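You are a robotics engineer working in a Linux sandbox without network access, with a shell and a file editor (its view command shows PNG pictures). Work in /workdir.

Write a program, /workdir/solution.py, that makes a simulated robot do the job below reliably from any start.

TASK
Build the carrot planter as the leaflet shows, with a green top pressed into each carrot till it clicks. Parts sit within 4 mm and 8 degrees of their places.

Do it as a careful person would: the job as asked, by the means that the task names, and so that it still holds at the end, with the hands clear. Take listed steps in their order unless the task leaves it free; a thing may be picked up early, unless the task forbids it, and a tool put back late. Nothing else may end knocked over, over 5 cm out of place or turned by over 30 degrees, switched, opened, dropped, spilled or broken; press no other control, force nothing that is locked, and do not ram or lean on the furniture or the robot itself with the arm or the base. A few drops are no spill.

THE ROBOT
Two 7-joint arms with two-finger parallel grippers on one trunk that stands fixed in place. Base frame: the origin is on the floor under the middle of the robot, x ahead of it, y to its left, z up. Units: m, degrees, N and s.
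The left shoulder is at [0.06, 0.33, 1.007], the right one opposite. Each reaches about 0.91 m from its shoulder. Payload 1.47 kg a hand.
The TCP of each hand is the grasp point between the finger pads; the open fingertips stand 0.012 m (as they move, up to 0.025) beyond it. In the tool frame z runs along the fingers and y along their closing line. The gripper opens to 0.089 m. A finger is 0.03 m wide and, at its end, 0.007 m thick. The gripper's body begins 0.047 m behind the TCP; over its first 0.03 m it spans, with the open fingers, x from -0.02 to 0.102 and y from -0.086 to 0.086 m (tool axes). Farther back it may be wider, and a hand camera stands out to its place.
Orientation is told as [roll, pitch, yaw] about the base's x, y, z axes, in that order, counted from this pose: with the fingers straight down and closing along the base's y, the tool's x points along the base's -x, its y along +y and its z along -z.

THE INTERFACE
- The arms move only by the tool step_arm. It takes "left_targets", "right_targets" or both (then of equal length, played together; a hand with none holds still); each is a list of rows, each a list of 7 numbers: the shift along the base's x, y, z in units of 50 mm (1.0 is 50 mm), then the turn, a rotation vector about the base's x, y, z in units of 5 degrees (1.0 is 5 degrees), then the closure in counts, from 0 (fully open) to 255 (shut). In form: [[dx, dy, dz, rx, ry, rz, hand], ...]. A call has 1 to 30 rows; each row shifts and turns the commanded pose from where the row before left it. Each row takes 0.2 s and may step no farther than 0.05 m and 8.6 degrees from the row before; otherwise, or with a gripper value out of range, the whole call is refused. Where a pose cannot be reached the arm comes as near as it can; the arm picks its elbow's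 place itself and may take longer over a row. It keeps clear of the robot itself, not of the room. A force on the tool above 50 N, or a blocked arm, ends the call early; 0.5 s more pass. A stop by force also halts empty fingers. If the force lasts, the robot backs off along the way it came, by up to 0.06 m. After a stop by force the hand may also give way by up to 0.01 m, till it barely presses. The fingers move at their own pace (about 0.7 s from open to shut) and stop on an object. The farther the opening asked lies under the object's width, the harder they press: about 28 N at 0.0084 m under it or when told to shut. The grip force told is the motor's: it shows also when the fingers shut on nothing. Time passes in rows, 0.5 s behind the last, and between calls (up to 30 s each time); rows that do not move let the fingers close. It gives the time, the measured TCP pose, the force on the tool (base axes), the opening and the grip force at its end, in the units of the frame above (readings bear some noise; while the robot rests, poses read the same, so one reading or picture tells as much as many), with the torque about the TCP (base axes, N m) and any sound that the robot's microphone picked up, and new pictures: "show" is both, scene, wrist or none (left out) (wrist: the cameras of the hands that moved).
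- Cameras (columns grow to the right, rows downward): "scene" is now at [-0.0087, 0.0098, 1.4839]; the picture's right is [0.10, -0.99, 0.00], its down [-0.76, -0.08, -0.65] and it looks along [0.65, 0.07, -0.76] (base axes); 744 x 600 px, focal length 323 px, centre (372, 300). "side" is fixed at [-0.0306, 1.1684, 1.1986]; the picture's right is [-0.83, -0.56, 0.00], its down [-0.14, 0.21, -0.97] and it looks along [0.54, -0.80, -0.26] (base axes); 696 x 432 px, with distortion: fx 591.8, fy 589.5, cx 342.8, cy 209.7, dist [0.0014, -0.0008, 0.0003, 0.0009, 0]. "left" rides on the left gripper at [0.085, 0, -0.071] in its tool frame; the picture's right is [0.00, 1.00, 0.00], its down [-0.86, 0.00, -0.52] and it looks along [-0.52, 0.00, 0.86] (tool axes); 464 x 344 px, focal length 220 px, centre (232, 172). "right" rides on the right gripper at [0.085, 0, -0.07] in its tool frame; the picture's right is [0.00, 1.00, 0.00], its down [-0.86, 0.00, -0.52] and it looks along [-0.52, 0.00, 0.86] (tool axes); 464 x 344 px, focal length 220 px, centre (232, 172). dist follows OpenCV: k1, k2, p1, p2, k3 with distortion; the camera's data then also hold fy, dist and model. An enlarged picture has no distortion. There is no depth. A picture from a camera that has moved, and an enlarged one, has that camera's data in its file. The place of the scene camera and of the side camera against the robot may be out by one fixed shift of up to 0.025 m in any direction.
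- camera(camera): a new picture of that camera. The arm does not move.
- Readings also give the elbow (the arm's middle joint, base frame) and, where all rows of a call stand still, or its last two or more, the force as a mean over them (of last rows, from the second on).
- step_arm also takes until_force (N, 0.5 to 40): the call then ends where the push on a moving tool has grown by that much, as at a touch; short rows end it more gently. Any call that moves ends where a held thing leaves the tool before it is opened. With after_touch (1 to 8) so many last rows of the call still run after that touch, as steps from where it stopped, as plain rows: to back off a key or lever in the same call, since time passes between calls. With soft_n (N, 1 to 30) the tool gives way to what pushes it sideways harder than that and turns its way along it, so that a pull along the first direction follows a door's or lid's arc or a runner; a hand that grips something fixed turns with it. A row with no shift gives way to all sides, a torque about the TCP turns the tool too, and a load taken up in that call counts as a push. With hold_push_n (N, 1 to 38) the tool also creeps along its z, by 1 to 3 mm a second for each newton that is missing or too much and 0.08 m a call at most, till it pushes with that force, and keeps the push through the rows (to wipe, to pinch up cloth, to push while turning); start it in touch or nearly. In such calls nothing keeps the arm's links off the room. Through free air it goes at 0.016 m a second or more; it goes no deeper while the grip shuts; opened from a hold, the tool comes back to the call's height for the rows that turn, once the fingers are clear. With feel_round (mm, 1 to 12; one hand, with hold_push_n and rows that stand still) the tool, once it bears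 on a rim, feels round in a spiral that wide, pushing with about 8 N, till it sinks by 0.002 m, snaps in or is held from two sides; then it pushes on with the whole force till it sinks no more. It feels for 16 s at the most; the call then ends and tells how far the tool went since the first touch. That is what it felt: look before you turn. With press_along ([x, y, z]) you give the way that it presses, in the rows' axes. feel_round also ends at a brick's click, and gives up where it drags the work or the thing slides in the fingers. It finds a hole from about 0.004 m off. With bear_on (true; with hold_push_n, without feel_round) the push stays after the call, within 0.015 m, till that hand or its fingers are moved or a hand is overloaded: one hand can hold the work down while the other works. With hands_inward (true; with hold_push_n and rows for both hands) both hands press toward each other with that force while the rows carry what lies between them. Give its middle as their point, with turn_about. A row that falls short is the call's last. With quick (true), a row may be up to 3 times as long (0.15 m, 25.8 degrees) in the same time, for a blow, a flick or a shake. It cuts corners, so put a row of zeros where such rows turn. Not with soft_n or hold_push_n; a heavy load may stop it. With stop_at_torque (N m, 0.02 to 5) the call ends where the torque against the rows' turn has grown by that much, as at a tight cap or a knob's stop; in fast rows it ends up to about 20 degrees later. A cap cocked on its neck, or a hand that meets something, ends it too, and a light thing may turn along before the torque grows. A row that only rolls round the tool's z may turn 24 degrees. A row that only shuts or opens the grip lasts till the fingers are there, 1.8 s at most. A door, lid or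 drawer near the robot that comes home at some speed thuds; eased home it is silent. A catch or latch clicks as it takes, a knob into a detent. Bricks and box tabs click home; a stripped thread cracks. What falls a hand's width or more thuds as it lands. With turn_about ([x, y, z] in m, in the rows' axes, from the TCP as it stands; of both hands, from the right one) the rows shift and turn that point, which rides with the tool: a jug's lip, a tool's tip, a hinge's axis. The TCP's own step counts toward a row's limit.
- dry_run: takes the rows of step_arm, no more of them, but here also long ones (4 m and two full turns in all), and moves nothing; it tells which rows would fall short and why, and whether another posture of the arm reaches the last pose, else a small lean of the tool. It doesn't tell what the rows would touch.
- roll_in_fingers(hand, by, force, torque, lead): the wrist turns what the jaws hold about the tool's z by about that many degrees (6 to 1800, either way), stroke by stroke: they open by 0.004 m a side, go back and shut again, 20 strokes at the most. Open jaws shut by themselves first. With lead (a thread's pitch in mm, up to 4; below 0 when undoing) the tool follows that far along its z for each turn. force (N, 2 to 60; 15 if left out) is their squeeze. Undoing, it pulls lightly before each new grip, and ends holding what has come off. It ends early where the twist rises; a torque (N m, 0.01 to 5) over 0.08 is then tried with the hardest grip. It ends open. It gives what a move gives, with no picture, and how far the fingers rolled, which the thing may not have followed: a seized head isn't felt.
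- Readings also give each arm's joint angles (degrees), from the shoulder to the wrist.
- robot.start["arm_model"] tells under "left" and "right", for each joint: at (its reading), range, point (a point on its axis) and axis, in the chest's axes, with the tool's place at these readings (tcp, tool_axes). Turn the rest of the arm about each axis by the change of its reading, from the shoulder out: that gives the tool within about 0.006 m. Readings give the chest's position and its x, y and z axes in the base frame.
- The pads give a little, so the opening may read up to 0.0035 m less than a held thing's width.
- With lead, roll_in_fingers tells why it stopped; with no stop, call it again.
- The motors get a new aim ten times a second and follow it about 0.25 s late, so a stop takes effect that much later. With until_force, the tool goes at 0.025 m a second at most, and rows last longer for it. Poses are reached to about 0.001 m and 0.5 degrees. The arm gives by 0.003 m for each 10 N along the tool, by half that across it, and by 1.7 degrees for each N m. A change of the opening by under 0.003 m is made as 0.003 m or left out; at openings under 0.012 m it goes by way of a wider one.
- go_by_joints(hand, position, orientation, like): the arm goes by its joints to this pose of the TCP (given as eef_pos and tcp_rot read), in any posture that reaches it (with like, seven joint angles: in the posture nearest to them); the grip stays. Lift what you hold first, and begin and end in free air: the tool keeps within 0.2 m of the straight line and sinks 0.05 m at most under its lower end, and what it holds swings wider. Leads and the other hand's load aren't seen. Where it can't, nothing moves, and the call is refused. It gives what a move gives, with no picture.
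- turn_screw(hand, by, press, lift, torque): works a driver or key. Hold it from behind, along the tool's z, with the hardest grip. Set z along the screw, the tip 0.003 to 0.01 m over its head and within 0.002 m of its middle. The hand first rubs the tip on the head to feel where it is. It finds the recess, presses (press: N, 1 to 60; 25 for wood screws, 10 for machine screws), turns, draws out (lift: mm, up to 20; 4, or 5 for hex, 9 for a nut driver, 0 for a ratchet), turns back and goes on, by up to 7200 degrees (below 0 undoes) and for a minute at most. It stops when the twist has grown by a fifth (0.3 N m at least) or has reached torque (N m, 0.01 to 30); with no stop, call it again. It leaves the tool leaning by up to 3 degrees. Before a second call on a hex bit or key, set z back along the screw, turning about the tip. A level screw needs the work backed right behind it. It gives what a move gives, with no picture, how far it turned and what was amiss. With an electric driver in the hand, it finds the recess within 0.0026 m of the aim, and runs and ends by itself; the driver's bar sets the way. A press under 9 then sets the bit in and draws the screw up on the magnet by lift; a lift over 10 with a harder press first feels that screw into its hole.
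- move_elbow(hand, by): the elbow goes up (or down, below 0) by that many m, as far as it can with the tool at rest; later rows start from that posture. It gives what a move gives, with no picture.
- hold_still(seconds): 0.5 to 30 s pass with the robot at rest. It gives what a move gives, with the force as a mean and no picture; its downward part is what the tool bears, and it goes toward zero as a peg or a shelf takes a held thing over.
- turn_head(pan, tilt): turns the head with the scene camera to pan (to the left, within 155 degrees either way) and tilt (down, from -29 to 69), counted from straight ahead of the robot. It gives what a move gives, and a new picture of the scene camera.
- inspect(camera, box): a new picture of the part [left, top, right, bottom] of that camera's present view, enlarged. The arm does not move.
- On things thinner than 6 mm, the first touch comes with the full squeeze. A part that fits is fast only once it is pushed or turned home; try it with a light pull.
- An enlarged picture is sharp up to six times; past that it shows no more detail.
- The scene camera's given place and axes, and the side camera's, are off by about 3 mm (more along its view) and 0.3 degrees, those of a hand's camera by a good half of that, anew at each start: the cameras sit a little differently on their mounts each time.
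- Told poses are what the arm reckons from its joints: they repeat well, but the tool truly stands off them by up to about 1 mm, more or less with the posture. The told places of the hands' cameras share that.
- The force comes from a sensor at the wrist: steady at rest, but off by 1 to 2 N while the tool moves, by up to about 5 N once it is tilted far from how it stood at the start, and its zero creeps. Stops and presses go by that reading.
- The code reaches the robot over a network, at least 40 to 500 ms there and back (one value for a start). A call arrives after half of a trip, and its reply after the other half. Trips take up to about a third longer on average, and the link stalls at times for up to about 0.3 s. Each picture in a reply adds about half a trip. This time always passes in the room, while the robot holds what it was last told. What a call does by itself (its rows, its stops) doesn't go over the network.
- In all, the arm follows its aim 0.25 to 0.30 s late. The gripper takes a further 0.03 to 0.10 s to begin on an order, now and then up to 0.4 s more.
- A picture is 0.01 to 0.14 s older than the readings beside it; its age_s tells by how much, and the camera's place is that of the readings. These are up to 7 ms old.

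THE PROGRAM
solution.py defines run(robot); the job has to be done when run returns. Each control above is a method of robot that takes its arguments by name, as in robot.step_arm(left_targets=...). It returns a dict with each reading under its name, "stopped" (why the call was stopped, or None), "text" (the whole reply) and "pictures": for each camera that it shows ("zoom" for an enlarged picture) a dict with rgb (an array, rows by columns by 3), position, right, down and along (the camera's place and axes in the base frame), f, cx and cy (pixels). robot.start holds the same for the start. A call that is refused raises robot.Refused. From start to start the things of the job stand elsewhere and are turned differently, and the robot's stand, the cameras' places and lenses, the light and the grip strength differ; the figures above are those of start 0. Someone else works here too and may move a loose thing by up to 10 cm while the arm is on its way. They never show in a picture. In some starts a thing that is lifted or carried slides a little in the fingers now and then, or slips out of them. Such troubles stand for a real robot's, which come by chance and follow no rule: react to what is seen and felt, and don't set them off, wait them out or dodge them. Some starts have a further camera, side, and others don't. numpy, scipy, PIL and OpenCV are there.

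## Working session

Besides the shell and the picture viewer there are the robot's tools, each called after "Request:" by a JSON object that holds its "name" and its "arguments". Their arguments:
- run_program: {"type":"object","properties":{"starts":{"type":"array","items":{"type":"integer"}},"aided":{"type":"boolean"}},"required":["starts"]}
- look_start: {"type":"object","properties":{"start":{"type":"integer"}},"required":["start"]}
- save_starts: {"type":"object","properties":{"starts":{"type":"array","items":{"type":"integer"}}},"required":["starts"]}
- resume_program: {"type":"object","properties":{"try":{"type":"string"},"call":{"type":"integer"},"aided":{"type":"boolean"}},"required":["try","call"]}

Start 0 reads:
t: 0.0
left_eef_pos: [0.3734, 0.2739, 1.1051]
left_tcp_rot: [0.2, 0.1, 0.0]
left_ft_force: [0.0, 0.0, 0.0]
left_moment: [0.0, 0.0, 0.0]
left_opening: 0.0888
left_gripper_force: 0.1
left_joint angles: [64.1, -40.5, -34.8, 121.0, -21.9, 94.0, -145.2]
left_elbow: [0.0179, 0.4849, 1.2579]
right_eef_pos: [0.378, -0.1023, 1.0862]
right_tcp_rot: [-0.1, 0.0, -0.1]
right_ft_force: [0.0, 0.0, 0.0]
right_moment: [0.0, 0.0, 0.0]
right_opening: 0.0888
right_gripper_force: 0.1
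right_joint angles: [53.5, -17.5, -14.9, 114.5, -4.5, 82.5, -140.1]
right_elbow: [0.047, -0.3701, 1.302]
chest position: [0.0001, 0.0, 1.0069]
chest axes: [[1.0, -0.0004, 0.0], [0.0004, 1.0, 0.0], [0.0, 0.0, 1.0]]
head pan, tilt: [6.0, 49.5]
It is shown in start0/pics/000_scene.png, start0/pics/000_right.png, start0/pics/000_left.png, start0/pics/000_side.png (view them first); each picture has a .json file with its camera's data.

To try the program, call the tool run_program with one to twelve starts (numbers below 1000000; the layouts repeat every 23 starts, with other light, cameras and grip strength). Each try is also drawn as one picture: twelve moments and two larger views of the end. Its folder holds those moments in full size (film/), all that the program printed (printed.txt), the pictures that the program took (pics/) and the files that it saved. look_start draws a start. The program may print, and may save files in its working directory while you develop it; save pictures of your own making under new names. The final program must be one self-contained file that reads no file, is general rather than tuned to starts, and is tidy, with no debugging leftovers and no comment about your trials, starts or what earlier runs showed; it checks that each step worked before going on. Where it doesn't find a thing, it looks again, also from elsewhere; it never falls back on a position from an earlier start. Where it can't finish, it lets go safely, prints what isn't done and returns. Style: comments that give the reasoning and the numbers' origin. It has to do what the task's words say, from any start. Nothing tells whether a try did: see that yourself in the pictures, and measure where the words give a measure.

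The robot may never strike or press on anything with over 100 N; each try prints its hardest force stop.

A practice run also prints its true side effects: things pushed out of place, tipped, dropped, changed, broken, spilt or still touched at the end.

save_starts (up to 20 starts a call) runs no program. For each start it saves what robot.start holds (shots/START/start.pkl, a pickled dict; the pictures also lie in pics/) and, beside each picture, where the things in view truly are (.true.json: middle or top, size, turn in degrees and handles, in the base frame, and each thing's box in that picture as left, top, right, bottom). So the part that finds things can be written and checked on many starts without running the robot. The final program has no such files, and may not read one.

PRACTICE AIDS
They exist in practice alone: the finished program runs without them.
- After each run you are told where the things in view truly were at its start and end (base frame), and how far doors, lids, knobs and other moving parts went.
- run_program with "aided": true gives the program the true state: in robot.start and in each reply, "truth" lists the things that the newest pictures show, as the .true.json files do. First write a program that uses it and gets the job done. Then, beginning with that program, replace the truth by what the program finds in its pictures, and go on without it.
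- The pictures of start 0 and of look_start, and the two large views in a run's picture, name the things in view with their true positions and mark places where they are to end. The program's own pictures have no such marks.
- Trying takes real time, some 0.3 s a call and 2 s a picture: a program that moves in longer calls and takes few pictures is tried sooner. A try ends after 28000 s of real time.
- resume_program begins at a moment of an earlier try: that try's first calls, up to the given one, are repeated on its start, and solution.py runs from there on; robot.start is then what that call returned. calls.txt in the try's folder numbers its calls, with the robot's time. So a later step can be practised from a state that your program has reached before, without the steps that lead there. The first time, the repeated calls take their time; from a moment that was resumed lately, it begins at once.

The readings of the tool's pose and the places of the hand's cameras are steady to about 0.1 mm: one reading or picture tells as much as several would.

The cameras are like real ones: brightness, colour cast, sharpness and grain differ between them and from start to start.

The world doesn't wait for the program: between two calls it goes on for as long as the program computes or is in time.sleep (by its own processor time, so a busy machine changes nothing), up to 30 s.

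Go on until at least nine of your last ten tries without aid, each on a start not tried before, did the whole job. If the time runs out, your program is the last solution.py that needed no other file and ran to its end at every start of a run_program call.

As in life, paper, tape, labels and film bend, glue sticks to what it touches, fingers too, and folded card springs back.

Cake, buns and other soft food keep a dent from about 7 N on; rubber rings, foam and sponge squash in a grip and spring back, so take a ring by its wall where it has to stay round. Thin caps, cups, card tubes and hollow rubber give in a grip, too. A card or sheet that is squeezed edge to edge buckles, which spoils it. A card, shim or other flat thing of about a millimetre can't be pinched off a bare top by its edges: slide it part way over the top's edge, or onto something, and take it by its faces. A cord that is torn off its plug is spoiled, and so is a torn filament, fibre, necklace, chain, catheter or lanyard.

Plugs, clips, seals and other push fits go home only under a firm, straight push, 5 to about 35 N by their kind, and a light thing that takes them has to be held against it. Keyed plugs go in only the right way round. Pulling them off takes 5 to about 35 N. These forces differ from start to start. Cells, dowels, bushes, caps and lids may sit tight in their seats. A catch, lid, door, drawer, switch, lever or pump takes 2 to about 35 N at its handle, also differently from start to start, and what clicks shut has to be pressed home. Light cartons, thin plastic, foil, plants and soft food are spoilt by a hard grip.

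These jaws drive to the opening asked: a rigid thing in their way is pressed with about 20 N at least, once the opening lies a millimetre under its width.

```bash
cd /workdir; ls -laR . | head -50; for f in start0/pics/*.json; do echo $f; cat $f; echo; done; nproc; free -g; python3 -V
```

```text
.:
total 16
drwxr-xr-x  4 agent agent 4096 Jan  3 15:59 .
drwxr-xr-x 22 root  root  4096 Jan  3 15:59 ..
drwxr-xr-x  2 agent agent 4096 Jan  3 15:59 pics
drwxr-xr-x  3 agent agent 4096 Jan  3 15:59 start0

./pics:
total 8
drwxr-xr-x 2 agent agent 4096 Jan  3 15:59 .
drwxr-xr-x 4 agent agent 4096 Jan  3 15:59 ..

./start0:
total 12
drwxr-xr-x 3 agent agent 4096 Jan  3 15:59 .
drwxr-xr-x 4 agent agent 4096 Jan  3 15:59 ..
drwxr-xr-x 2 agent agent 4096 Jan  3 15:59 pics

./start0/pics:
total 1412
drwxr-xr-x 2 agent agent   4096 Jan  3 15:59 .
drwxr-xr-x 3 agent agent   4096 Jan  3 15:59 ..
-rw-r--r-- 1 agent agent    195 Jan  1  1970 000_left.json
-rw-r--r-- 1 agent agent 254675 Jan  1  1970 000_left.png
-rw-r--r-- 1 agent agent    196 Jan  1  1970 000_right.json
-rw-r--r-- 1 agent agent 229648 Jan  1  1970 000_right.png
-rw-r--r-- 1 agent agent    196 Jan  1  1970 000_scene.json
-rw-r--r-- 1 agent agent 529493 Jan  1  1970 000_scene.png
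-rw-r--r-- 1 agent agent    278 Jan  1  1970 000_side.json
-rw-r--r-- 1 agent agent 395047 Jan  1  1970 000_side.png
start0/pics/000_left.json
{"position": [0.2889, 0.2731, 1.1768], "right": [-0.0001, 1.0, 0.005], "down": [0.8578, -0.0025, 0.5139], "along": [0.5139, 0.0044, -0.8578], "f": 219.8, "cx": 232.0, "cy": 172.0, "age_s": 0.135}
start0/pics/000_right.json
{"position": [0.2941, -0.1009, 1.1554], "right": [0.0025, 1.0, 0.0005], "down": [0.8566, -0.0024, 0.5159], "along": [0.5159, -0.0008, -0.8566], "f": 219.8, "cx": 232.0, "cy": 172.0, "age_s": 0.13}
start0/pics/000_scene.json
{"position": [-0.0087, 0.0098, 1.4839], "right": [0.1036, -0.9946, 0.0], "down": [-0.756, -0.0787, -0.6499], "along": [0.6464, 0.0673, -0.76], "f": 323.3, "cx": 372.0, "cy": 300.0, "age_s": 0.131}
start0/pics/000_side.json
{"position": [-0.0306, 1.1684, 1.1986], "right": [-0.8275, -0.5614, 0.0], "down": [-0.1439, 0.2121, -0.9666], "along": [0.5426, -0.7999, -0.2563], "f": 591.8, "cx": 342.8, "cy": 209.7, "fy": 589.5, "dist": [0.0014, -0.0008, 0.0003, 0.0009, 0], "model": "radial", "age_s": 0.129}
2
               total        used        free      shared  buff/cache   available
Mem:               3           0           3           0           0           3
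Swap:              0           0           0
Python 3.13.15
```

View /workdir/start0/pics/000_scene.png

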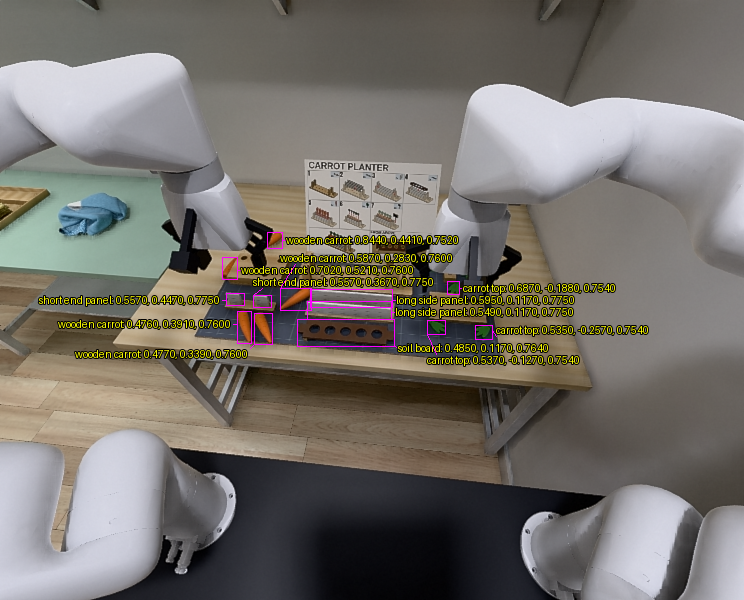

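View /workdir/start0/pics/000_right.png

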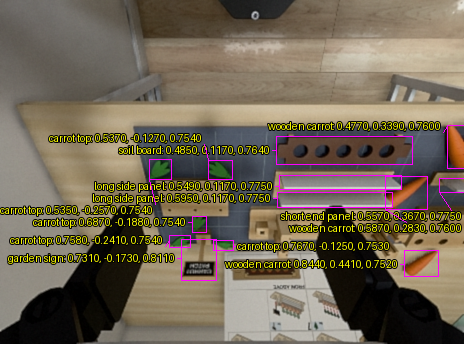

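View /workdir/start0/pics/000_left.png

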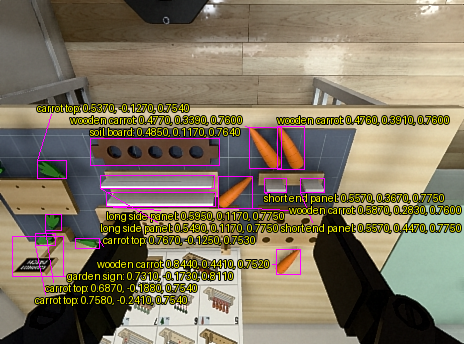

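View /workdir/start0/pics/000_side.png

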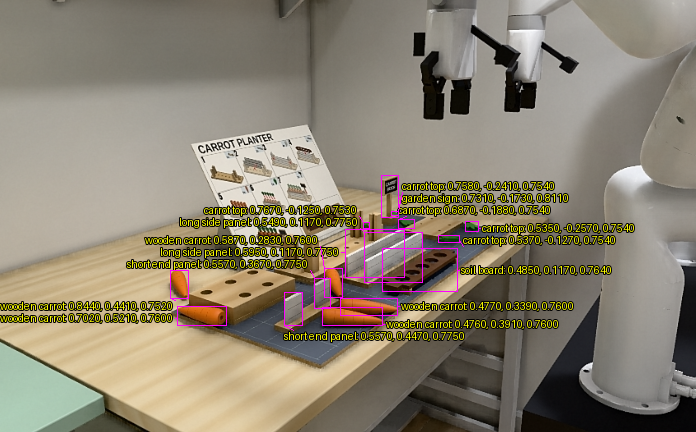

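Request:
{"name": "save_starts", "arguments": {"starts": [0,1,2,3,4,5,6,7]}}

```text
shots/0: start.pkl, pics/000_scene.true.json, pics/000_right.true.json, pics/000_left.true.json, pics/000_side.true.json
shots/1: start.pkl, pics/000_scene.true.json, pics/000_right.true.json, pics/000_left.true.json, pics/000_side.true.json
shots/2: start.pkl, pics/000_scene.true.json, pics/000_right.true.json, pics/000_left.true.json, pics/000_side.true.json
shots/3: start.pkl, pics/000_scene.true.json, pics/000_right.true.json, pics/000_left.true.json, pics/000_side.true.json
shots/4: start.pkl, pics/000_scene.true.json, pics/000_right.true.json, pics/000_left.true.json, pics/000_side.true.json
shots/5: start.pkl, pics/000_scene.true.json, pics/000_right.true.json, pics/000_left.true.json, pics/000_side.true.json
shots/6: start.pkl, pics/000_scene.true.json, pics/000_right.true.json, pics/000_left.true.json, pics/000_side.true.json
shots/7: start.pkl, pics/000_scene.true.json, pics/000_right.true.json, pics/000_left.true.json, pics/000_side.true.json
```

```bash
cd /workdir; ls -R shots | head -40; cat shots/0/pics/*scene*.true.json
```

```text
shots:
0
1
2
3
4
5
6
7

shots/0:
pics
start.pkl

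shots/0/pics:
000_left.json
000_left.png
000_left.true.json
000_right.json
000_right.png
000_right.true.json
000_scene.json
000_scene.png
000_scene.true.json
000_side.json
000_side.png
000_side.true.json

shots/1:
pics
start.pkl

shots/1/pics:
000_left.json
000_left.png
000_left.true.json
000_right.json
000_right.png
000_right.true.json
000_scene.json
{"time_s": 0.0, "things": [{"name": "long side panel", "centre": [0.595, 0.117, 0.775], "size": [0.232, 0.006, 0.054], "yaw": -90.0, "tilt": 0, "foot_top_z": [0.748, 0.802], "box": [310, 289, 392, 307]}, {"name": "short end panel", "centre": [0.557, 0.367, 0.775], "size": [0.039, 0.006, 0.054], "yaw": -90.0, "tilt": 0, "foot_top_z": [0.748, 0.802], "box": [253, 295, 271, 307]}, {"name": "long side panel", "centre": [0.549, 0.117, 0.775], "size": [0.232, 0.006, 0.054], "yaw": -90.0, "tilt": 0, "foot_top_z": [0.748, 0.802], "box": [307, 301, 391, 319]}, {"name": "short end panel", "centre": [0.557, 0.447, 0.775], "size": [0.039, 0.006, 0.054], "yaw": -90.0, "tilt": 0, "foot_top_z": [0.748, 0.802], "box": [226, 293, 244, 305]}, {"name": "soil board", "centre": [0.485, 0.117, 0.764], "size": [0.258, 0.058, 0.008], "yaw": -90.0, "tilt": 0, "foot_top_z": [0.76, 0.768], "box": [297, 319, 394, 346]}, {"name": "wooden carrot", "centre": [0.702, 0.521, 0.76], "size": [0.029, 0.029, 0.1], "yaw": -88.0, "tilt": 85, "foot_top_z": [0.738, 0.782], "box": [222, 257, 237, 279]}, {"name": "wooden carrot", "centre": [0.844, 0.441, 0.752], "size": [0.029, 0.029, 0.1], "yaw": -107.0, "tilt": 85, "foot_top_z": [0.73, 0.774], "box": [267, 232, 282, 248]}, {"name": "wooden carrot", "centre": [0.476, 0.391, 0.76], "size": [0.029, 0.029, 0.1], "yaw": 122.0, "tilt": 85, "foot_top_z": [0.739, 0.782], "box": [237, 311, 251, 343]}, {"name": "wooden carrot",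 "centre": [0.477, 0.339, 0.76], "size": [0.029, 0.029, 0.1], "yaw": 127.0, "tilt": 85, "foot_top_z": [0.74, 0.78], "box": [254, 313, 272, 344]}, {"name": "wooden carrot", "centre": [0.587, 0.283, 0.76], "size": [0.029, 0.029, 0.1], "yaw": 45.0, "tilt": 85, "foot_top_z": [0.74, 0.78], "box": [280, 288, 311, 310]}, {"name": "garden sign", "centre": [0.731, -0.173, 0.811], "size": [0.072, 0.01, 0.127], "yaw": -90.0, "tilt": 0, "foot_top_z": [0.748, 0.875]}, {"name": "carrot top", "centre": [0.767, -0.125, 0.753], "size": [0.032, 0.014, 0.06], "yaw": 151.0, "tilt": 95, "foot_top_z": [0.741, 0.766]}, {"name": "carrot top", "centre": [0.687, -0.188, 0.754], "size": [0.032, 0.014, 0.06], "yaw": -114.0, "tilt": 93, "foot_top_z": [0.744, 0.763], "box": [447, 281, 459, 294]}, {"name": "carrot top", "centre": [0.758, -0.241, 0.754], "size": [0.032, 0.014, 0.06], "yaw": -156.0, "tilt": 93, "foot_top_z": [0.744, 0.763]}, {"name": "carrot top", "centre": [0.537, -0.127, 0.754], "size": [0.032, 0.014, 0.06], "yaw": -34.0, "tilt": 93, "foot_top_z": [0.744, 0.763], "box": [427, 320, 445, 334]}, {"name": "carrot top", "centre": [0.535, -0.257, 0.754], "size": [0.032, 0.014, 0.06], "yaw": -139.0, "tilt": 93, "foot_top_z": [0.744, 0.763], "box": [475, 325, 492, 339]}]}
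```

```bash
cd /workdir; python3 -c "
import pickle
s=pickle.load(open('shots/0/start.pkl','rb'))
for k,v in s.items():
    if k=='pictures':
        for c,p in v.items(): print(c,{a:(b if a!='rgb' else b.shape) for a,b in p.items()})
    else: print(k,repr(v))
"
python3 -c "
from PIL import Image
W=Image.new('RGB',(744*2,600*2))
for i in range(4):
    W.paste(Image.open(f'shots/{i}/pics/000_scene.png'),(744*(i%2),600*(i//2)))
W.save('pics/m1.png')
W=Image.new('RGB',(744*2,600*2))
for i in range(4):
    W.paste(Image.open(f'shots/{i+4}/pics/000_scene.png'),(744*(i%2),600*(i//2)))
W.save('pics/m2.png')
"; pip list 2>/dev/null
```

```text
stopped None
text 't: 0.0\nleft_eef_pos: [0.3734, 0.2739, 1.1051]\nleft_tcp_rot: [0.2, 0.1, 0.0]\nleft_ft_force: [0.0, 0.0, 0.0]\nleft_moment: [0.0, 0.0, 0.0]\nleft_opening: 0.0888\nleft_gripper_force: 0.1\nleft_joint angles: [64.1, -40.5, -34.8, 121.0, -21.9, 94.0, -145.2]\nleft_elbow: [0.0179, 0.4849, 1.2579]\nright_eef_pos: [0.378, -0.1023, 1.0862]\nright_tcp_rot: [-0.1, 0.0, -0.1]\nright_ft_force: [0.0, 0.0, 0.0]\nright_moment: [0.0, 0.0, 0.0]\nright_opening: 0.0888\nright_gripper_force: 0.1\nright_joint angles: [53.5, -17.5, -14.9, 114.5, -4.5, 82.5, -140.1]\nright_elbow: [0.047, -0.3701, 1.302]\nchest position: [0.0001, 0.0, 1.0069]\nchest axes: [[1.0, -0.0004, 0.0], [0.0004, 1.0, 0.0], [0.0, 0.0, 1.0]]\nhead pan, tilt: [6.0, 49.5]'
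t 0.0
left_eef_pos [0.3734, 0.2739, 1.1051]
left_tcp_rot [0.2, 0.1, 0.0]
left_ft_force [0.0, 0.0, 0.0]
left_moment [0.0, 0.0, 0.0]
left_opening 0.0888
left_gripper_force 0.1
left_joint angles [64.1, -40.5, -34.8, 121.0, -21.9, 94.0, -145.2]
left_elbow [0.0179, 0.4849, 1.2579]
right_eef_pos [0.378, -0.1023, 1.0862]
right_tcp_rot [-0.1, 0.0, -0.1]
right_ft_force [0.0, 0.0, 0.0]
right_moment [0.0, 0.0, 0.0]
right_opening 0.0888
right_gripper_force 0.1
right_joint angles [53.5, -17.5, -14.9, 114.5, -4.5, 82.5, -140.1]
right_elbow [0.047, -0.3701, 1.302]
chest position [0.0001, 0.0, 1.0069]
chest axes [[1.0, -0.0004, 0.0], [0.0004, 1.0, 0.0], [0.0, 0.0, 1.0]]
head pan, tilt [6.0, 49.5]
scene {'position': array([-0.0087,  0.0098,  1.4839]), 'right': array([ 0.1036, -0.9946,  0.    ]), 'down': array([-0.756 , -0.0787, -0.6499]), 'along': array([ 0.6464,  0.0673, -0.76  ]), 'f': 323.3, 'cx': 372.0, 'cy': 300.0, 'age_s': 0.131, 'rgb': (600, 744, 3)}
right {'position': array([ 0.2941, -0.1009,  1.1554]), 'right': array([2.5e-03, 1.0e+00, 5.0e-04]), 'down': array([ 0.8566, -0.0024,  0.5159]), 'along': array([ 5.159e-01, -8.000e-04, -8.566e-01]), 'f': 219.8, 'cx': 232.0, 'cy': 172.0, 'age_s': 0.13, 'rgb': (344, 464, 3)}
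left {'position': array([0.2889, 0.2731, 1.1768]), 'right': array([-1.e-04,  1.e+00,  5.e-03]), 'down': array([ 0.8578, -0.0025,  0.5139]), 'along': array([ 0.5139,  0.0044, -0.8578]), 'f': 219.8, 'cx': 232.0, 'cy': 172.0, 'age_s': 0.135, 'rgb': (344, 464, 3)}
side {'position': array([-0.0306,  1.1684,  1.1986]), 'right': array([-0.8275, -0.5614,  0.    ]), 'down': array([-0.1439,  0.2121, -0.9666]), 'along': array([ 0.5426, -0.7999, -0.2563]), 'f': 591.8, 'cx': 342.8, 'cy': 209.7, 'fy': 589.5, 'dist': array([ 0.0014, -0.0008,  0.0003,  0.0009,  0.    ]), 'model': 'radial', 'age_s': 0.129, 'rgb': (432, 696, 3)}
arm_model {'left': {'at': [64.13, -40.54, -34.82, 120.97, -21.92, 94.04, -145.19], 'range': [[-175.0, 175.0], [-116.0, 118.0], [-175.0, 175.0], [-3.0, 181.0], [-175.0, 175.0], [-95.0, 178.0], [-175.0, 175.0]], 'point': [[0.06, 0.33, 0.0], [0.06, 0.33, 0.0], [-0.0231, 0.5013, 0.2227], [0.0182, 0.4849, 0.2507], [0.3115, 0.3165, 0.3452], [0.3115, 0.3165, 0.3452], [0.3737, 0.2736, 0.2479]], 'axis': [[0.0, 0.0, -1.0], [0.8998, 0.4363, 0.0], [0.2836, -0.5848, -0.76], [0.5494, 0.7486, -0.3711], [-0.8198, 0.5688, -0.0663], [0.5699, 0.8217, 0.0015], [0.0025, -0.0035, 1.0]], 'slides': [False, False, False, False, False, False, False], 'tcp': [0.3733, 0.2741, 0.0981], 'tool_axes': [[-1.0, -0.0011, 0.0025], [-0.0011, 1.0, 0.0035], [-0.0025, 0.0035, -1.0]]}, 'right': {'at': [53.48, -17.49, -14.9, 114.54, -4.51, 82.47, -140.09], 'range': [[-175.0, 175.0], [-116.0, 118.0], [-175.0, 175.0], [-3.0, 181.0], [-175.0, 175.0], [-95.0, 178.0], [-175.0, 175.0]], 'point': [[0.06, -0.33, 0.0], [0.06, -0.33, 0.0], [0.0076, -0.4008, 0.2795], [0.0472, -0.3699, 0.2947], [0.3197, -0.1506, 0.3261], [0.3197, -0.1506, 0.3261], [0.378, -0.102, 0.229]], 'axis': [[0.0, 0.0, 1.0], [-0.8036, 0.5951, 0.0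], [-0.1789, -0.2416, 0.9538], [-0.6306, 0.7722, 0.0773], [0.7613, 0.6349, -0.1319], [-0.6406, 0.7679, -0.0007], [-0.0002, -0.0011, -1.0]], 'slides': [False, False, False, False, False, False, False], 'tcp': [0.378, -0.1022, 0.0792], 'tool_axes': [[-1.0, 0.0014, 0.0002], [0.0014, 1.0, -0.0011], [-0.0002, -0.0011, -1.0]]}}
```

View /workdir/pics/m1.png

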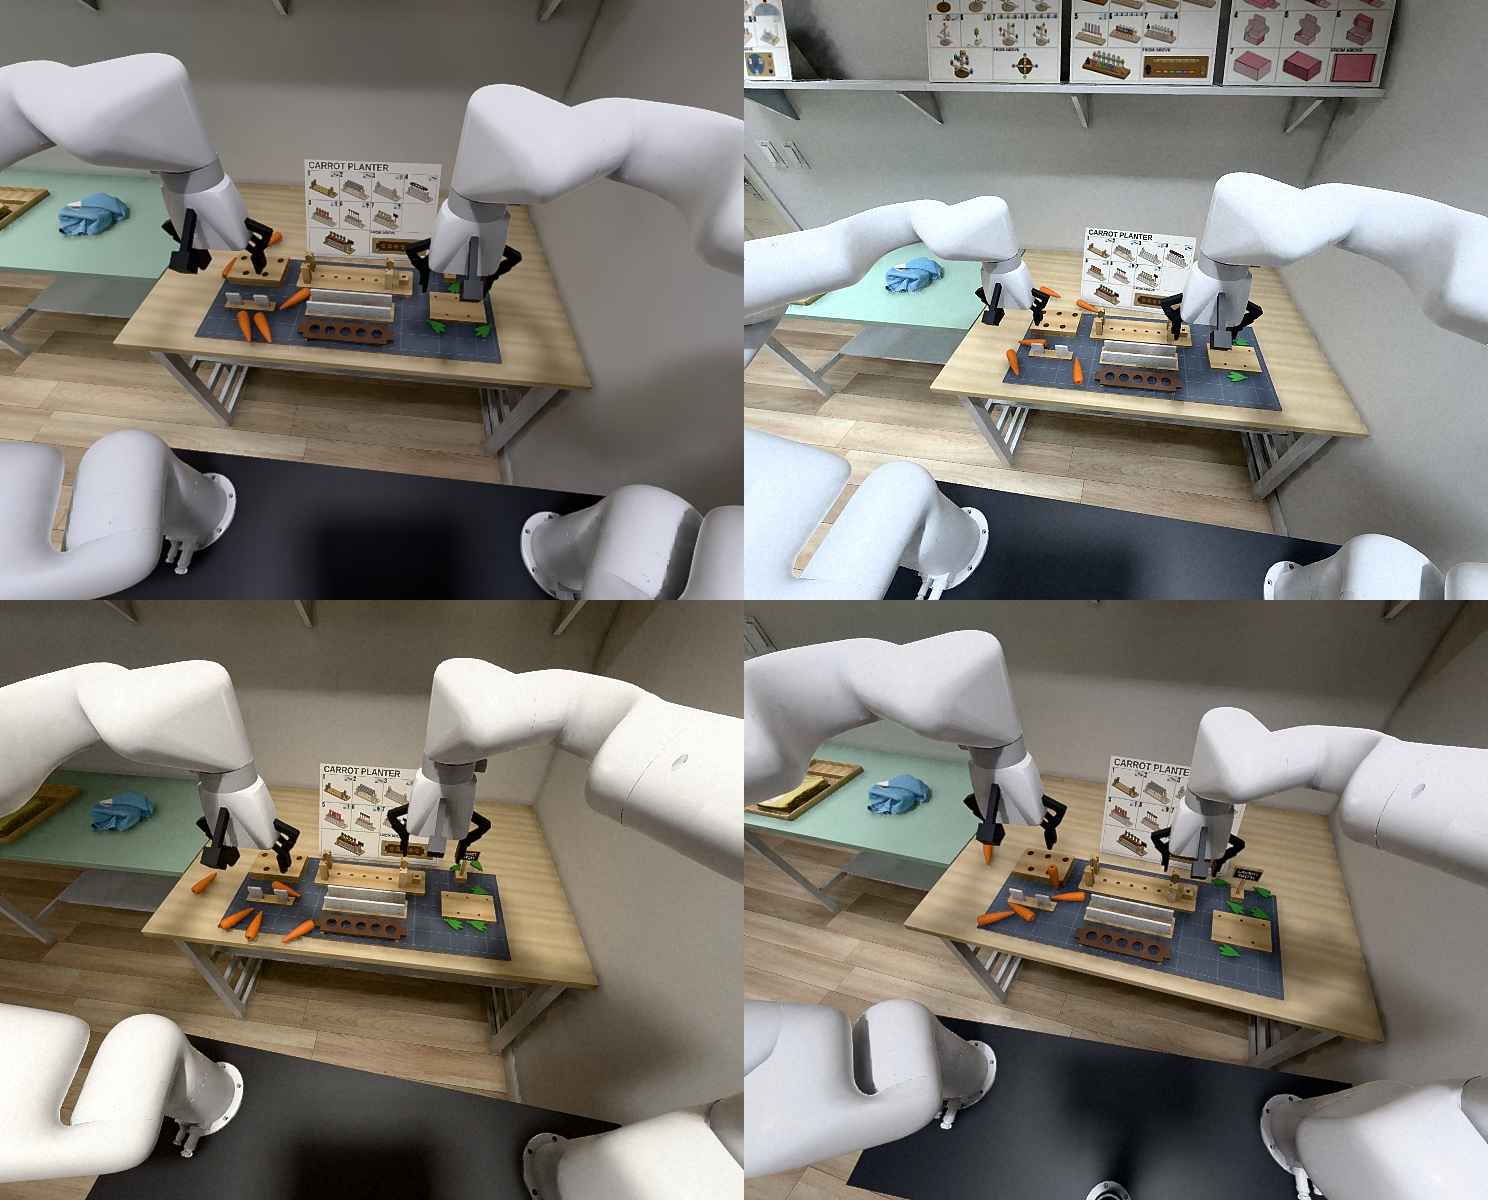

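View /workdir/pics/m2.png

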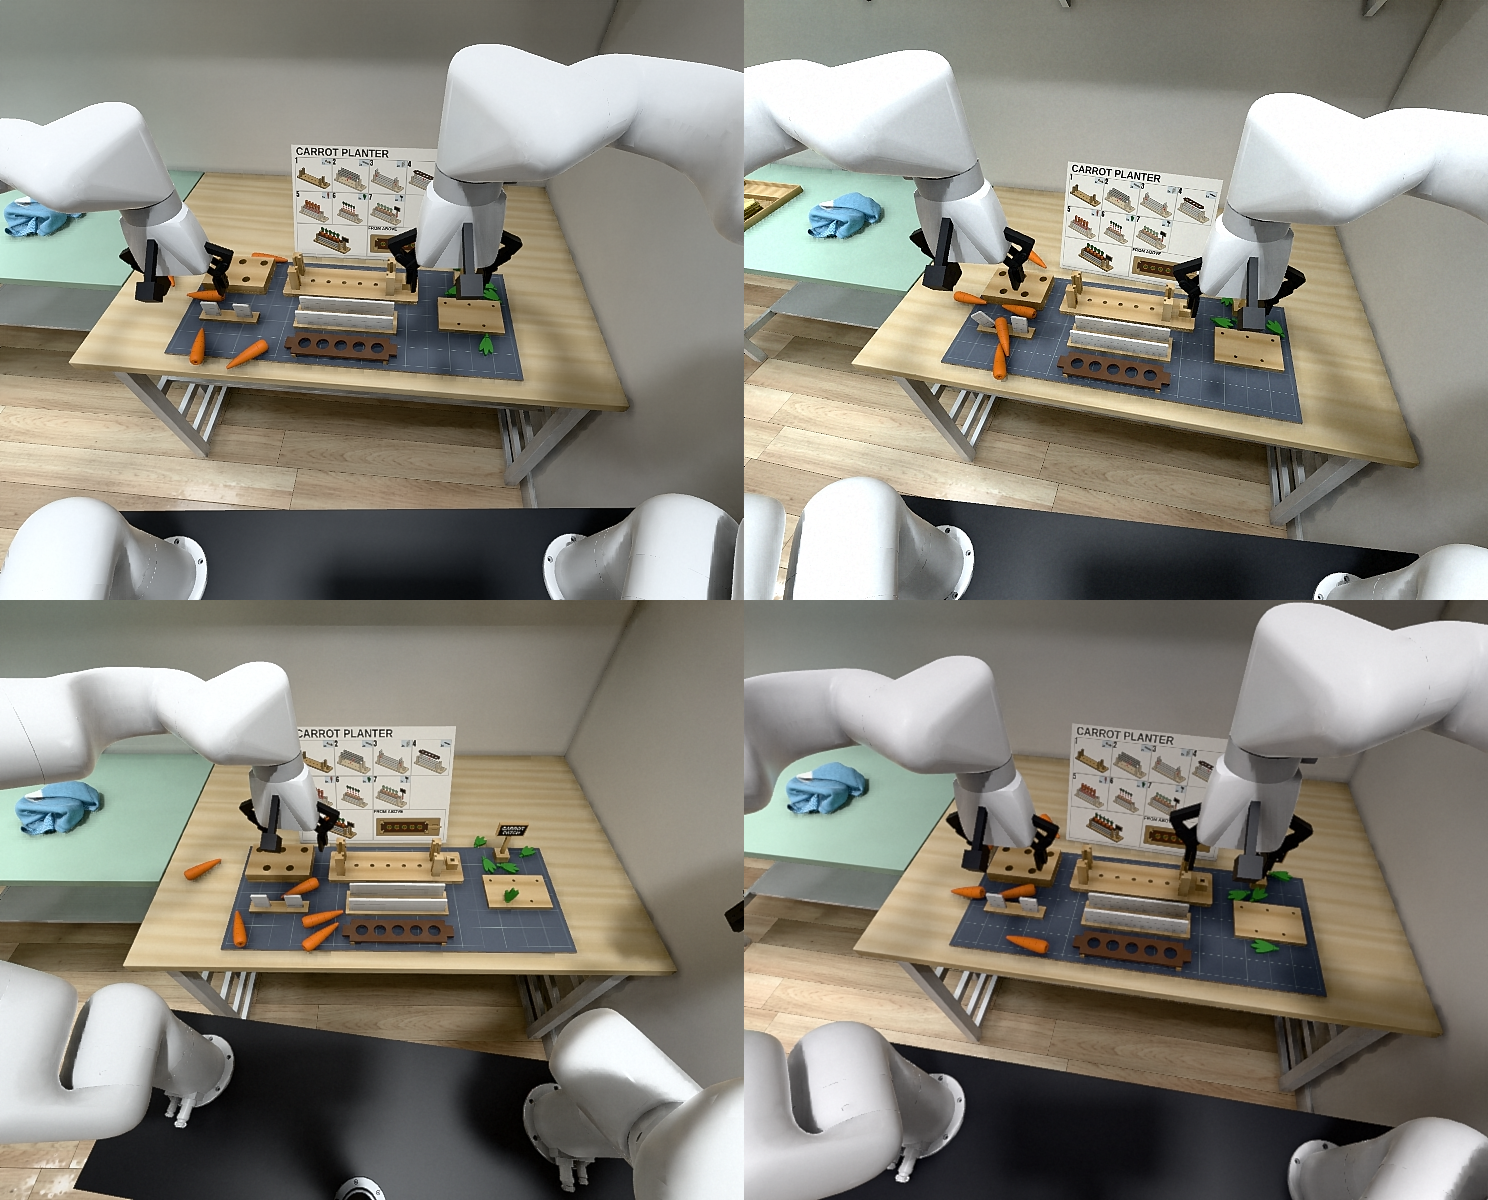

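```bash
cd /workdir; cat > solution.py <<'EOF'
import numpy as np
def run(robot):
    # move the arms out of the way
    r = robot.step_arm(left_targets=[[0,1,0.2,0,0,0,0]]*6, right_targets=[[0,-1,0.2,0,0,0,0]]*8 [:0] if False else [[0,-1,0.2,0,0,0,0]]*6, show="scene")
    print(r["text"])
    r = robot.inspect(camera="scene", box=[295,150,450,275]); print(r["text"])
    r = robot.inspect(camera="scene", box=[300,165,375,225])
    r = robot.inspect(camera="scene", box=[370,165,445,225])
    r = robot.inspect(camera="scene", box=[300,200,375,260])
    r = robot.inspect(camera="scene", box=[370,200,445,260])
    r = robot.inspect(camera="scene", box=[290,245,420,350])
    r = robot.inspect(camera="scene", box=[200,230,320,350])
    r = robot.inspect(camera="scene", box=[400,230,520,350])
    r = robot.inspect(camera="side", box=[180,110,340,250])
    r = robot.inspect(camera="side", box=[270,170,470,320])
    r = robot.inspect(camera="side", box=[160,230,400,370])
EOF
sed -i 's/\[\[0,-1,0.2,0,0,0,0\]\]\*8 \[:0\] if False else //' solution.py
for i in 1 2 3 4 5 6 7; do python3 - <<EOF
import json,glob
seen={}
for f in glob.glob('shots/$i/pics/*.true.json'):
    for t in json.load(open(f))['things']:
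        seen[(t['name'],tuple(t['centre']))]=t
print('start $i')
for k in sorted(seen): t=seen[k]; print('  ',t['name'],t['centre'],t['size'],t['yaw'],t['tilt'],t['foot_top_z'])
EOF
done
```

```text
start 1
   carrot top [0.54, -0.311, 0.754] [0.032, 0.014, 0.06] -177.0 93 [0.744, 0.763]
   carrot top [0.684, -0.349, 0.754] [0.032, 0.014, 0.06] 25.0 93 [0.744, 0.763]
   carrot top [0.702, -0.303, 0.754] [0.032, 0.014, 0.06] -27.0 93 [0.744, 0.763]
   carrot top [0.782, -0.261, 0.75] [0.032, 0.014, 0.06] -36.0 80 [0.735, 0.766]
   carrot top [0.79, -0.32, 0.75] [0.032, 0.014, 0.06] -86.0 81 [0.738, 0.762]
   garden sign [0.736, -0.291, 0.811] [0.072, 0.01, 0.127] -89.0 0 [0.748, 0.875]
   long side panel [0.547, -0.005, 0.775] [0.232, 0.006, 0.054] -89.0 0 [0.748, 0.802]
   long side panel [0.593, -0.004, 0.775] [0.232, 0.006, 0.054] -89.0 0 [0.748, 0.802]
   short end panel [0.549, 0.325, 0.775] [0.039, 0.006, 0.054] -89.0 0 [0.748, 0.802]
   short end panel [0.55, 0.245, 0.775] [0.039, 0.006, 0.054] -89.0 0 [0.748, 0.802]
   soil board [0.483, -0.006, 0.764] [0.258, 0.058, 0.008] -89.0 0 [0.76, 0.768]
   wooden carrot [0.496, 0.389, 0.76] [0.029, 0.029, 0.1] 127.0 86 [0.739, 0.781]
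   wooden carrot [0.497, 0.183, 0.76] [0.029, 0.029, 0.1] -73.0 85 [0.74, 0.781]
   wooden carrot [0.585, 0.362, 0.76] [0.029, 0.029, 0.1] -2.0 85 [0.738, 0.782]
   wooden carrot [0.8, 0.213, 0.752] [0.029, 0.029, 0.1] -21.0 85 [0.728, 0.776]
   wooden carrot [0.866, 0.388, 0.752] [0.029, 0.029, 0.1] -27.0 85 [0.728, 0.776]
start 2
   carrot top [0.581, -0.136, 0.754] [0.032, 0.014, 0.06] -20.0 93 [0.744, 0.763]
   carrot top [0.589, -0.203, 0.754] [0.032, 0.014, 0.06] -14.0 93 [0.744, 0.763]
   carrot top [0.725, -0.217, 0.754] [0.032, 0.014, 0.06] 166.0 93 [0.744, 0.763]
   carrot top [0.828, -0.144, 0.75] [0.032, 0.014, 0.06] -119.0 82 [0.737, 0.763]
   carrot top [0.857, -0.215, 0.746] [0.032, 0.014, 0.06] 123.0 93 [0.736, 0.755]
   garden sign [0.776, -0.156, 0.811] [0.072, 0.01, 0.127] -87.0 0 [0.748, 0.875]
   long side panel [0.578, 0.124, 0.775] [0.232, 0.006, 0.054] -87.0 0 [0.748, 0.802]
   long side panel [0.624, 0.126, 0.775] [0.232, 0.006, 0.054] -87.0 0 [0.748, 0.802]
   short end panel [0.568, 0.454, 0.775] [0.039, 0.006, 0.054] -87.0 0 [0.748, 0.802]
   short end panel [0.572, 0.374, 0.775] [0.039, 0.006, 0.054] -87.0 0 [0.748, 0.802]
   soil board [0.514, 0.12, 0.764] [0.258, 0.058, 0.008] -87.0 0 [0.76, 0.768]
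   wooden carrot [0.464, 0.29, 0.76] [0.029, 0.029, 0.1] 48.0 86 [0.739, 0.781]
   wooden carrot [0.469, 0.416, 0.76] [0.029, 0.029, 0.1] -85.0 86 [0.739, 0.781]
   wooden carrot [0.483, 0.476, 0.76] [0.029, 0.029, 0.1] -122.0 85 [0.74, 0.78]
   wooden carrot [0.603, 0.65, 0.752] [0.029, 0.029, 0.1] 80.0 85 [0.733, 0.772]
   wooden carrot [0.61, 0.376, 0.76] [0.029, 0.029, 0.1] 165.0 85 [0.74, 0.78]
start 3
   carrot top [0.427, -0.232, 0.754] [0.032, 0.014, 0.06] 161.0 93 [0.744, 0.763]
   carrot top [0.562, -0.327, 0.754] [0.032, 0.014, 0.06] 151.0 93 [0.744, 0.763]
   carrot top [0.577, -0.258, 0.754] [0.032, 0.014, 0.06] -40.0 93 [0.744, 0.763]
   carrot top [0.652, -0.345, 0.752] [0.032, 0.014, 0.06] -33.0 90 [0.745, 0.759]
   carrot top [0.675, -0.225, 0.749] [0.032, 0.014, 0.06] 168.0 92 [0.737, 0.762]
   garden sign [0.621, -0.264, 0.811] [0.072, 0.01, 0.127] -96.0 0 [0.748, 0.875]
   long side panel [0.468, 0.043, 0.775] [0.232, 0.006, 0.054] -96.0 0 [0.748, 0.802]
   long side panel [0.514, 0.038, 0.775] [0.232, 0.006, 0.054] -96.0 0 [0.748, 0.802]
   short end panel [0.501, 0.291, 0.775] [0.039, 0.006, 0.054] -96.0 0 [0.748, 0.802]
   short end panel [0.509, 0.37, 0.775] [0.039, 0.006, 0.054] -96.0 0 [0.748, 0.802]
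   soil board [0.404, 0.049, 0.764] [0.258, 0.058, 0.008] -96.0 0 [0.76, 0.768]
   wooden carrot [0.438, 0.412, 0.76] [0.029, 0.029, 0.1] -151.0 85 [0.739, 0.782]
   wooden carrot [0.47, 0.352, 0.76] [0.029, 0.029, 0.1] -28.0 86 [0.739, 0.781]
   wooden carrot [0.537, 0.229, 0.76] [0.029, 0.029, 0.1] 6.0 85 [0.738, 0.782]
   wooden carrot [0.57, 0.273, 0.798] [0.029, 0.029, 0.1] -85.0 0 [0.748, 0.848]
   wooden carrot [0.684, 0.545, 0.752] [0.029, 0.029, 0.1] -67.0 85 [0.732, 0.772]
start 4
   carrot top [0.503, -0.264, 0.754] [0.032, 0.014, 0.06] -103.0 93 [0.744, 0.763]
   carrot top [0.653, -0.31, 0.754] [0.032, 0.014, 0.06] 130.0 93 [0.744, 0.763]
   carrot top [0.671, -0.215, 0.754] [0.032, 0.014, 0.06] 19.0 93 [0.744, 0.763]
   carrot top [0.694, -0.304, 0.754] [0.032, 0.014, 0.06] 140.0 93 [0.744, 0.763]
   carrot top [0.755, -0.254, 0.75] [0.032, 0.014, 0.06] -27.0 80 [0.731, 0.769]
   garden sign [0.712, -0.237, 0.811] [0.072, 0.01, 0.127] -95.0 0 [0.748, 0.875]
   long side panel [0.557, 0.069, 0.775] [0.232, 0.006, 0.054] -95.0 0 [0.748, 0.802]
   long side panel [0.603, 0.065, 0.775] [0.232, 0.006, 0.054] -95.0 0 [0.748, 0.802]
   short end panel [0.589, 0.317, 0.775] [0.039, 0.006, 0.054] -95.0 0 [0.748, 0.802]
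   short end panel [0.596, 0.397, 0.775] [0.039, 0.006, 0.054] -95.0 0 [0.748, 0.802]
   soil board [0.494, 0.075, 0.764] [0.258, 0.058, 0.008] -95.0 0 [0.76, 0.768]
   wooden carrot [0.472, 0.288, 0.76] [0.029, 0.029, 0.1] 38.0 85 [0.739, 0.782]
   wooden carrot [0.502, 0.405, 0.76] [0.029, 0.029, 0.1] -81.0 86 [0.739, 0.781]
   wooden carrot [0.657, 0.436, 0.76] [0.029, 0.029, 0.1] -8.0 85 [0.74, 0.781]
   wooden carrot [0.743, 0.566, 0.752] [0.029, 0.029, 0.1] -50.0 85 [0.728, 0.777]
   wooden carrot [0.796, 0.291, 0.76] [0.029, 0.029, 0.1] 176.0 86 [0.739, 0.781]
start 5
   carrot top [0.62, -0.316, 0.754] [0.032, 0.014, 0.06] 120.0 93 [0.744, 0.763]
   carrot top [0.628, -0.236, 0.754] [0.032, 0.014, 0.06] -25.0 93 [0.744, 0.763]
   carrot top [0.629, -0.181, 0.754] [0.032, 0.014, 0.06] -18.0 93 [0.744, 0.763]
   carrot top [0.717, -0.205, 0.752] [0.032, 0.014, 0.06] -100.0 90 [0.745, 0.759]
   carrot top [0.718, -0.296, 0.751] [0.032, 0.014, 0.06] 33.0 103 [0.735, 0.767]
   garden sign [0.674, -0.231, 0.811] [0.072, 0.01, 0.127] -95.0 0 [0.748, 0.875]
   long side panel [0.517, 0.074, 0.775] [0.232, 0.006, 0.054] -95.0 0 [0.748, 0.802]
   long side panel [0.563, 0.07, 0.775] [0.232, 0.006, 0.054] -95.0 0 [0.748, 0.802]
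   short end panel [0.551, 0.322, 0.775] [0.039, 0.006, 0.054] -95.0 10 [0.748, 0.802]
   short end panel [0.556, 0.415, 0.78] [0.039, 0.006, 0.054] -95.0 38 [0.747, 0.814]
   soil board [0.454, 0.079, 0.764] [0.258, 0.058, 0.008] -95.0 0 [0.76, 0.768]
   wooden carrot [0.458, 0.347, 0.76] [0.029, 0.029, 0.1] -72.0 86 [0.739, 0.781]
   wooden carrot [0.519, 0.354, 0.766] [0.029, 0.029, 0.1] -71.0 72 [0.733, 0.799]
   wooden carrot [0.614, 0.348, 0.76] [0.029, 0.029, 0.1] -18.0 85 [0.738, 0.782]
   wooden carrot [0.643, 0.488, 0.757] [0.029, 0.029, 0.1] 167.0 94 [0.736, 0.778]
   wooden carrot [0.829, 0.357, 0.752] [0.029, 0.029, 0.1] 130.0 85 [0.729, 0.775]
start 6
   carrot top [0.525, -0.276, 0.78] [0.032, 0.014, 0.06] -83.0 0 [0.75, 0.81]
   carrot top [0.642, -0.288, 0.754] [0.032, 0.014, 0.06] -9.0 93 [0.744, 0.763]
   carrot top [0.645, -0.235, 0.754] [0.032, 0.014, 0.06] -65.0 93 [0.744, 0.763]
   carrot top [0.705, -0.345, 0.754] [0.032, 0.014, 0.06] 45.0 93 [0.744, 0.763]
   carrot top [0.734, -0.218, 0.748] [0.032, 0.014, 0.06] 59.0 98 [0.736, 0.76]
   garden sign [0.681, -0.272, 0.811] [0.072, 0.01, 0.127] -83.0 0 [0.748, 0.875]
   long side panel [0.464, -0.006, 0.775] [0.232, 0.006, 0.054] -83.0 0 [0.748, 0.802]
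   long side panel [0.509, 0.0, 0.775] [0.232, 0.006, 0.054] -83.0 0 [0.748, 0.802]
   short end panel [0.432, 0.322, 0.775] [0.039, 0.006, 0.054] -83.0 0 [0.748, 0.802]
   short end panel [0.441, 0.243, 0.775] [0.039, 0.006, 0.054] -83.0 0 [0.748, 0.802]
   soil board [0.4, -0.014, 0.764] [0.258, 0.058, 0.008] -83.0 0 [0.76, 0.768]
   wooden carrot [0.364, 0.359, 0.76] [0.029, 0.029, 0.1] -64.0 85 [0.741, 0.779]
   wooden carrot [0.368, 0.161, 0.76] [0.029, 0.029, 0.1] -127.0 85 [0.739, 0.782]
   wooden carrot [0.417, 0.168, 0.76] [0.029, 0.029, 0.1] -149.0 85 [0.74, 0.78]
   wooden carrot [0.491, 0.245, 0.76] [0.029, 0.029, 0.1] 34.0 85 [0.738, 0.782]
   wooden carrot [0.536, 0.523, 0.752] [0.029, 0.029, 0.1] 53.0 85 [0.73, 0.775]
start 7
   carrot top [0.481, -0.265, 0.754] [0.032, 0.014, 0.06] 180.0 93 [0.744, 0.763]
   carrot top [0.624, -0.215, 0.754] [0.032, 0.014, 0.06] -154.0 93 [0.744, 0.763]
   carrot top [0.63, -0.261, 0.754] [0.032, 0.014, 0.06] 51.0 93 [0.744, 0.763]
   carrot top [0.709, -0.324, 0.754] [0.032, 0.014, 0.06] -4.0 93 [0.744, 0.764]
   carrot top [0.75, -0.266, 0.746] [0.032, 0.014, 0.06] 105.0 93 [0.736, 0.755]
   garden sign [0.673, -0.263, 0.811] [0.072, 0.01, 0.127] -90.0 0 [0.748, 0.875]
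   long side panel [0.49, 0.027, 0.775] [0.232, 0.006, 0.054] -90.0 0 [0.748, 0.802]
   long side panel [0.536, 0.027, 0.775] [0.232, 0.006, 0.054] -90.0 0 [0.748, 0.802]
   short end panel [0.497, 0.277, 0.775] [0.039, 0.006, 0.054] -90.0 0 [0.748, 0.802]
   short end panel [0.497, 0.357, 0.775] [0.039, 0.006, 0.054] -90.0 0 [0.748, 0.802]
   soil board [0.426, 0.027, 0.764] [0.258, 0.058, 0.008] -90.0 0 [0.76, 0.768]
   wooden carrot [0.408, 0.26, 0.76] [0.029, 0.029, 0.1] -12.0 85 [0.738, 0.783]
   wooden carrot [0.529, 0.452, 0.757] [0.029, 0.029, 0.1] -10.0 74 [0.727, 0.787]
   wooden carrot [0.541, 0.331, 0.76] [0.029, 0.029, 0.1] 18.0 85 [0.738, 0.782]
   wooden carrot [0.691, 0.461, 0.752] [0.029, 0.029, 0.1] 67.0 85 [0.73, 0.775]
   wooden carrot [0.801, 0.311, 0.752] [0.029, 0.029, 0.1] -51.0 85 [0.728, 0.776]
```

Request:
{"name": "run_program", "arguments": {"starts": [0], "aided": true}}

```text
start 0: the program crashed; ended at 0 s after 1 calls; force stops 0; side effects: none; picture: runs/002_start0/film.png
truly, at the start (base frame, m): long side panel middle [0.595, 0.117, 0.775], turned -90.0 degrees; short end panel middle [0.557, 0.367, 0.775], turned -90.0 degrees; long side panel middle [0.549, 0.117, 0.775], turned -90.0 degrees; short end panel middle [0.557, 0.447, 0.775], turned -90.0 degrees; soil board middle [0.485, 0.117, 0.764], turned -90.0 degrees; wooden carrot middle [0.702, 0.521, 0.76], turned -88.0 degrees; wooden carrot middle [0.844, 0.441, 0.752], turned -107.0 degrees; wooden carrot middle [0.476, 0.391, 0.76], turned 122.0 degrees; wooden carrot middle [0.477, 0.339, 0.76], turned 127.0 degrees; wooden carrot middle [0.587, 0.283, 0.76], turned 45.0 degrees; garden sign middle [0.731, -0.173, 0.811], turned -90.0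 degrees; carrot top middle [0.767, -0.125, 0.753], turned 151.0 degrees; carrot top middle [0.687, -0.188, 0.754], turned -114.0 degrees; carrot top middle [0.758, -0.241, 0.754], turned -156.0 degrees; carrot top middle [0.537, -0.127, 0.754], turned -34.0 degrees; carrot top middle [0.535, -0.257, 0.754], turned -139.0 degrees
truly, at the end (base frame, m): long side panel middle [0.595, 0.117, 0.775], turned -90.0 degrees; short end panel middle [0.557, 0.367, 0.775], turned -90.0 degrees; long side panel middle [0.549, 0.117, 0.775], turned -90.0 degrees; short end panel middle [0.557, 0.447, 0.775], turned -90.0 degrees; soil board middle [0.485, 0.117, 0.764], turned -90.0 degrees; wooden carrot middle [0.702, 0.521, 0.76], turned -88.0 degrees; wooden carrot middle [0.844, 0.441, 0.752], turned -107.0 degrees; wooden carrot middle [0.476, 0.391, 0.76], turned 122.0 degrees; wooden carrot middle [0.477, 0.339, 0.76], turned 127.0 degrees; wooden carrot middle [0.587, 0.283, 0.76], turned 45.0 degrees; garden sign middle [0.731, -0.173, 0.811], turned -90.0 degrees; carrot top middle [0.767, -0.125, 0.753], turned 151.0 degrees; carrot top middle [0.687, -0.188, 0.754], turned -114.0 degrees; carrot top middle [0.758, -0.241, 0.754], turned -156.0 degrees; carrot top middle [0.537, -0.127, 0.754], turned -34.0 degrees; carrot top middle [0.535, -0.257, 0.754], turned -139.0 degrees
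Traceback (most recent call last):
  File "solution.py", line 4, in run
    r = robot.step_arm(left_targets=[[0,1,0.2,0,0,0,0]]*6, right_targets=[[0,-1,0.2,0,0,0,0]]*6, show="scene")
Refused: row 1 steps farther than a row can; nothing moved
```

```bash
cd /workdir; sed -i 's/\[0,1,0.2/[0,0.95,0.2/; s/\[0,-1,0.2/[0,-0.95,0.2/' solution.py; cat solution.py
```

```text
import numpy as np
def run(robot):
    # move the arms out of the way
    r = robot.step_arm(left_targets=[[0,0.95,0.2,0,0,0,0]]*6, right_targets=[[0,-0.95,0.2,0,0,0,0]]*6, show="scene")
    print(r["text"])
    r = robot.inspect(camera="scene", box=[295,150,450,275]); print(r["text"])
    r = robot.inspect(camera="scene", box=[300,165,375,225])
    r = robot.inspect(camera="scene", box=[370,165,445,225])
    r = robot.inspect(camera="scene", box=[300,200,375,260])
    r = robot.inspect(camera="scene", box=[370,200,445,260])
    r = robot.inspect(camera="scene", box=[290,245,420,350])
    r = robot.inspect(camera="scene", box=[200,230,320,350])
    r = robot.inspect(camera="scene", box=[400,230,520,350])
    r = robot.inspect(camera="side", box=[180,110,340,250])
    r = robot.inspect(camera="side", box=[270,170,470,320])
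    r = robot.inspect(camera="side", box=[160,230,400,370])
```

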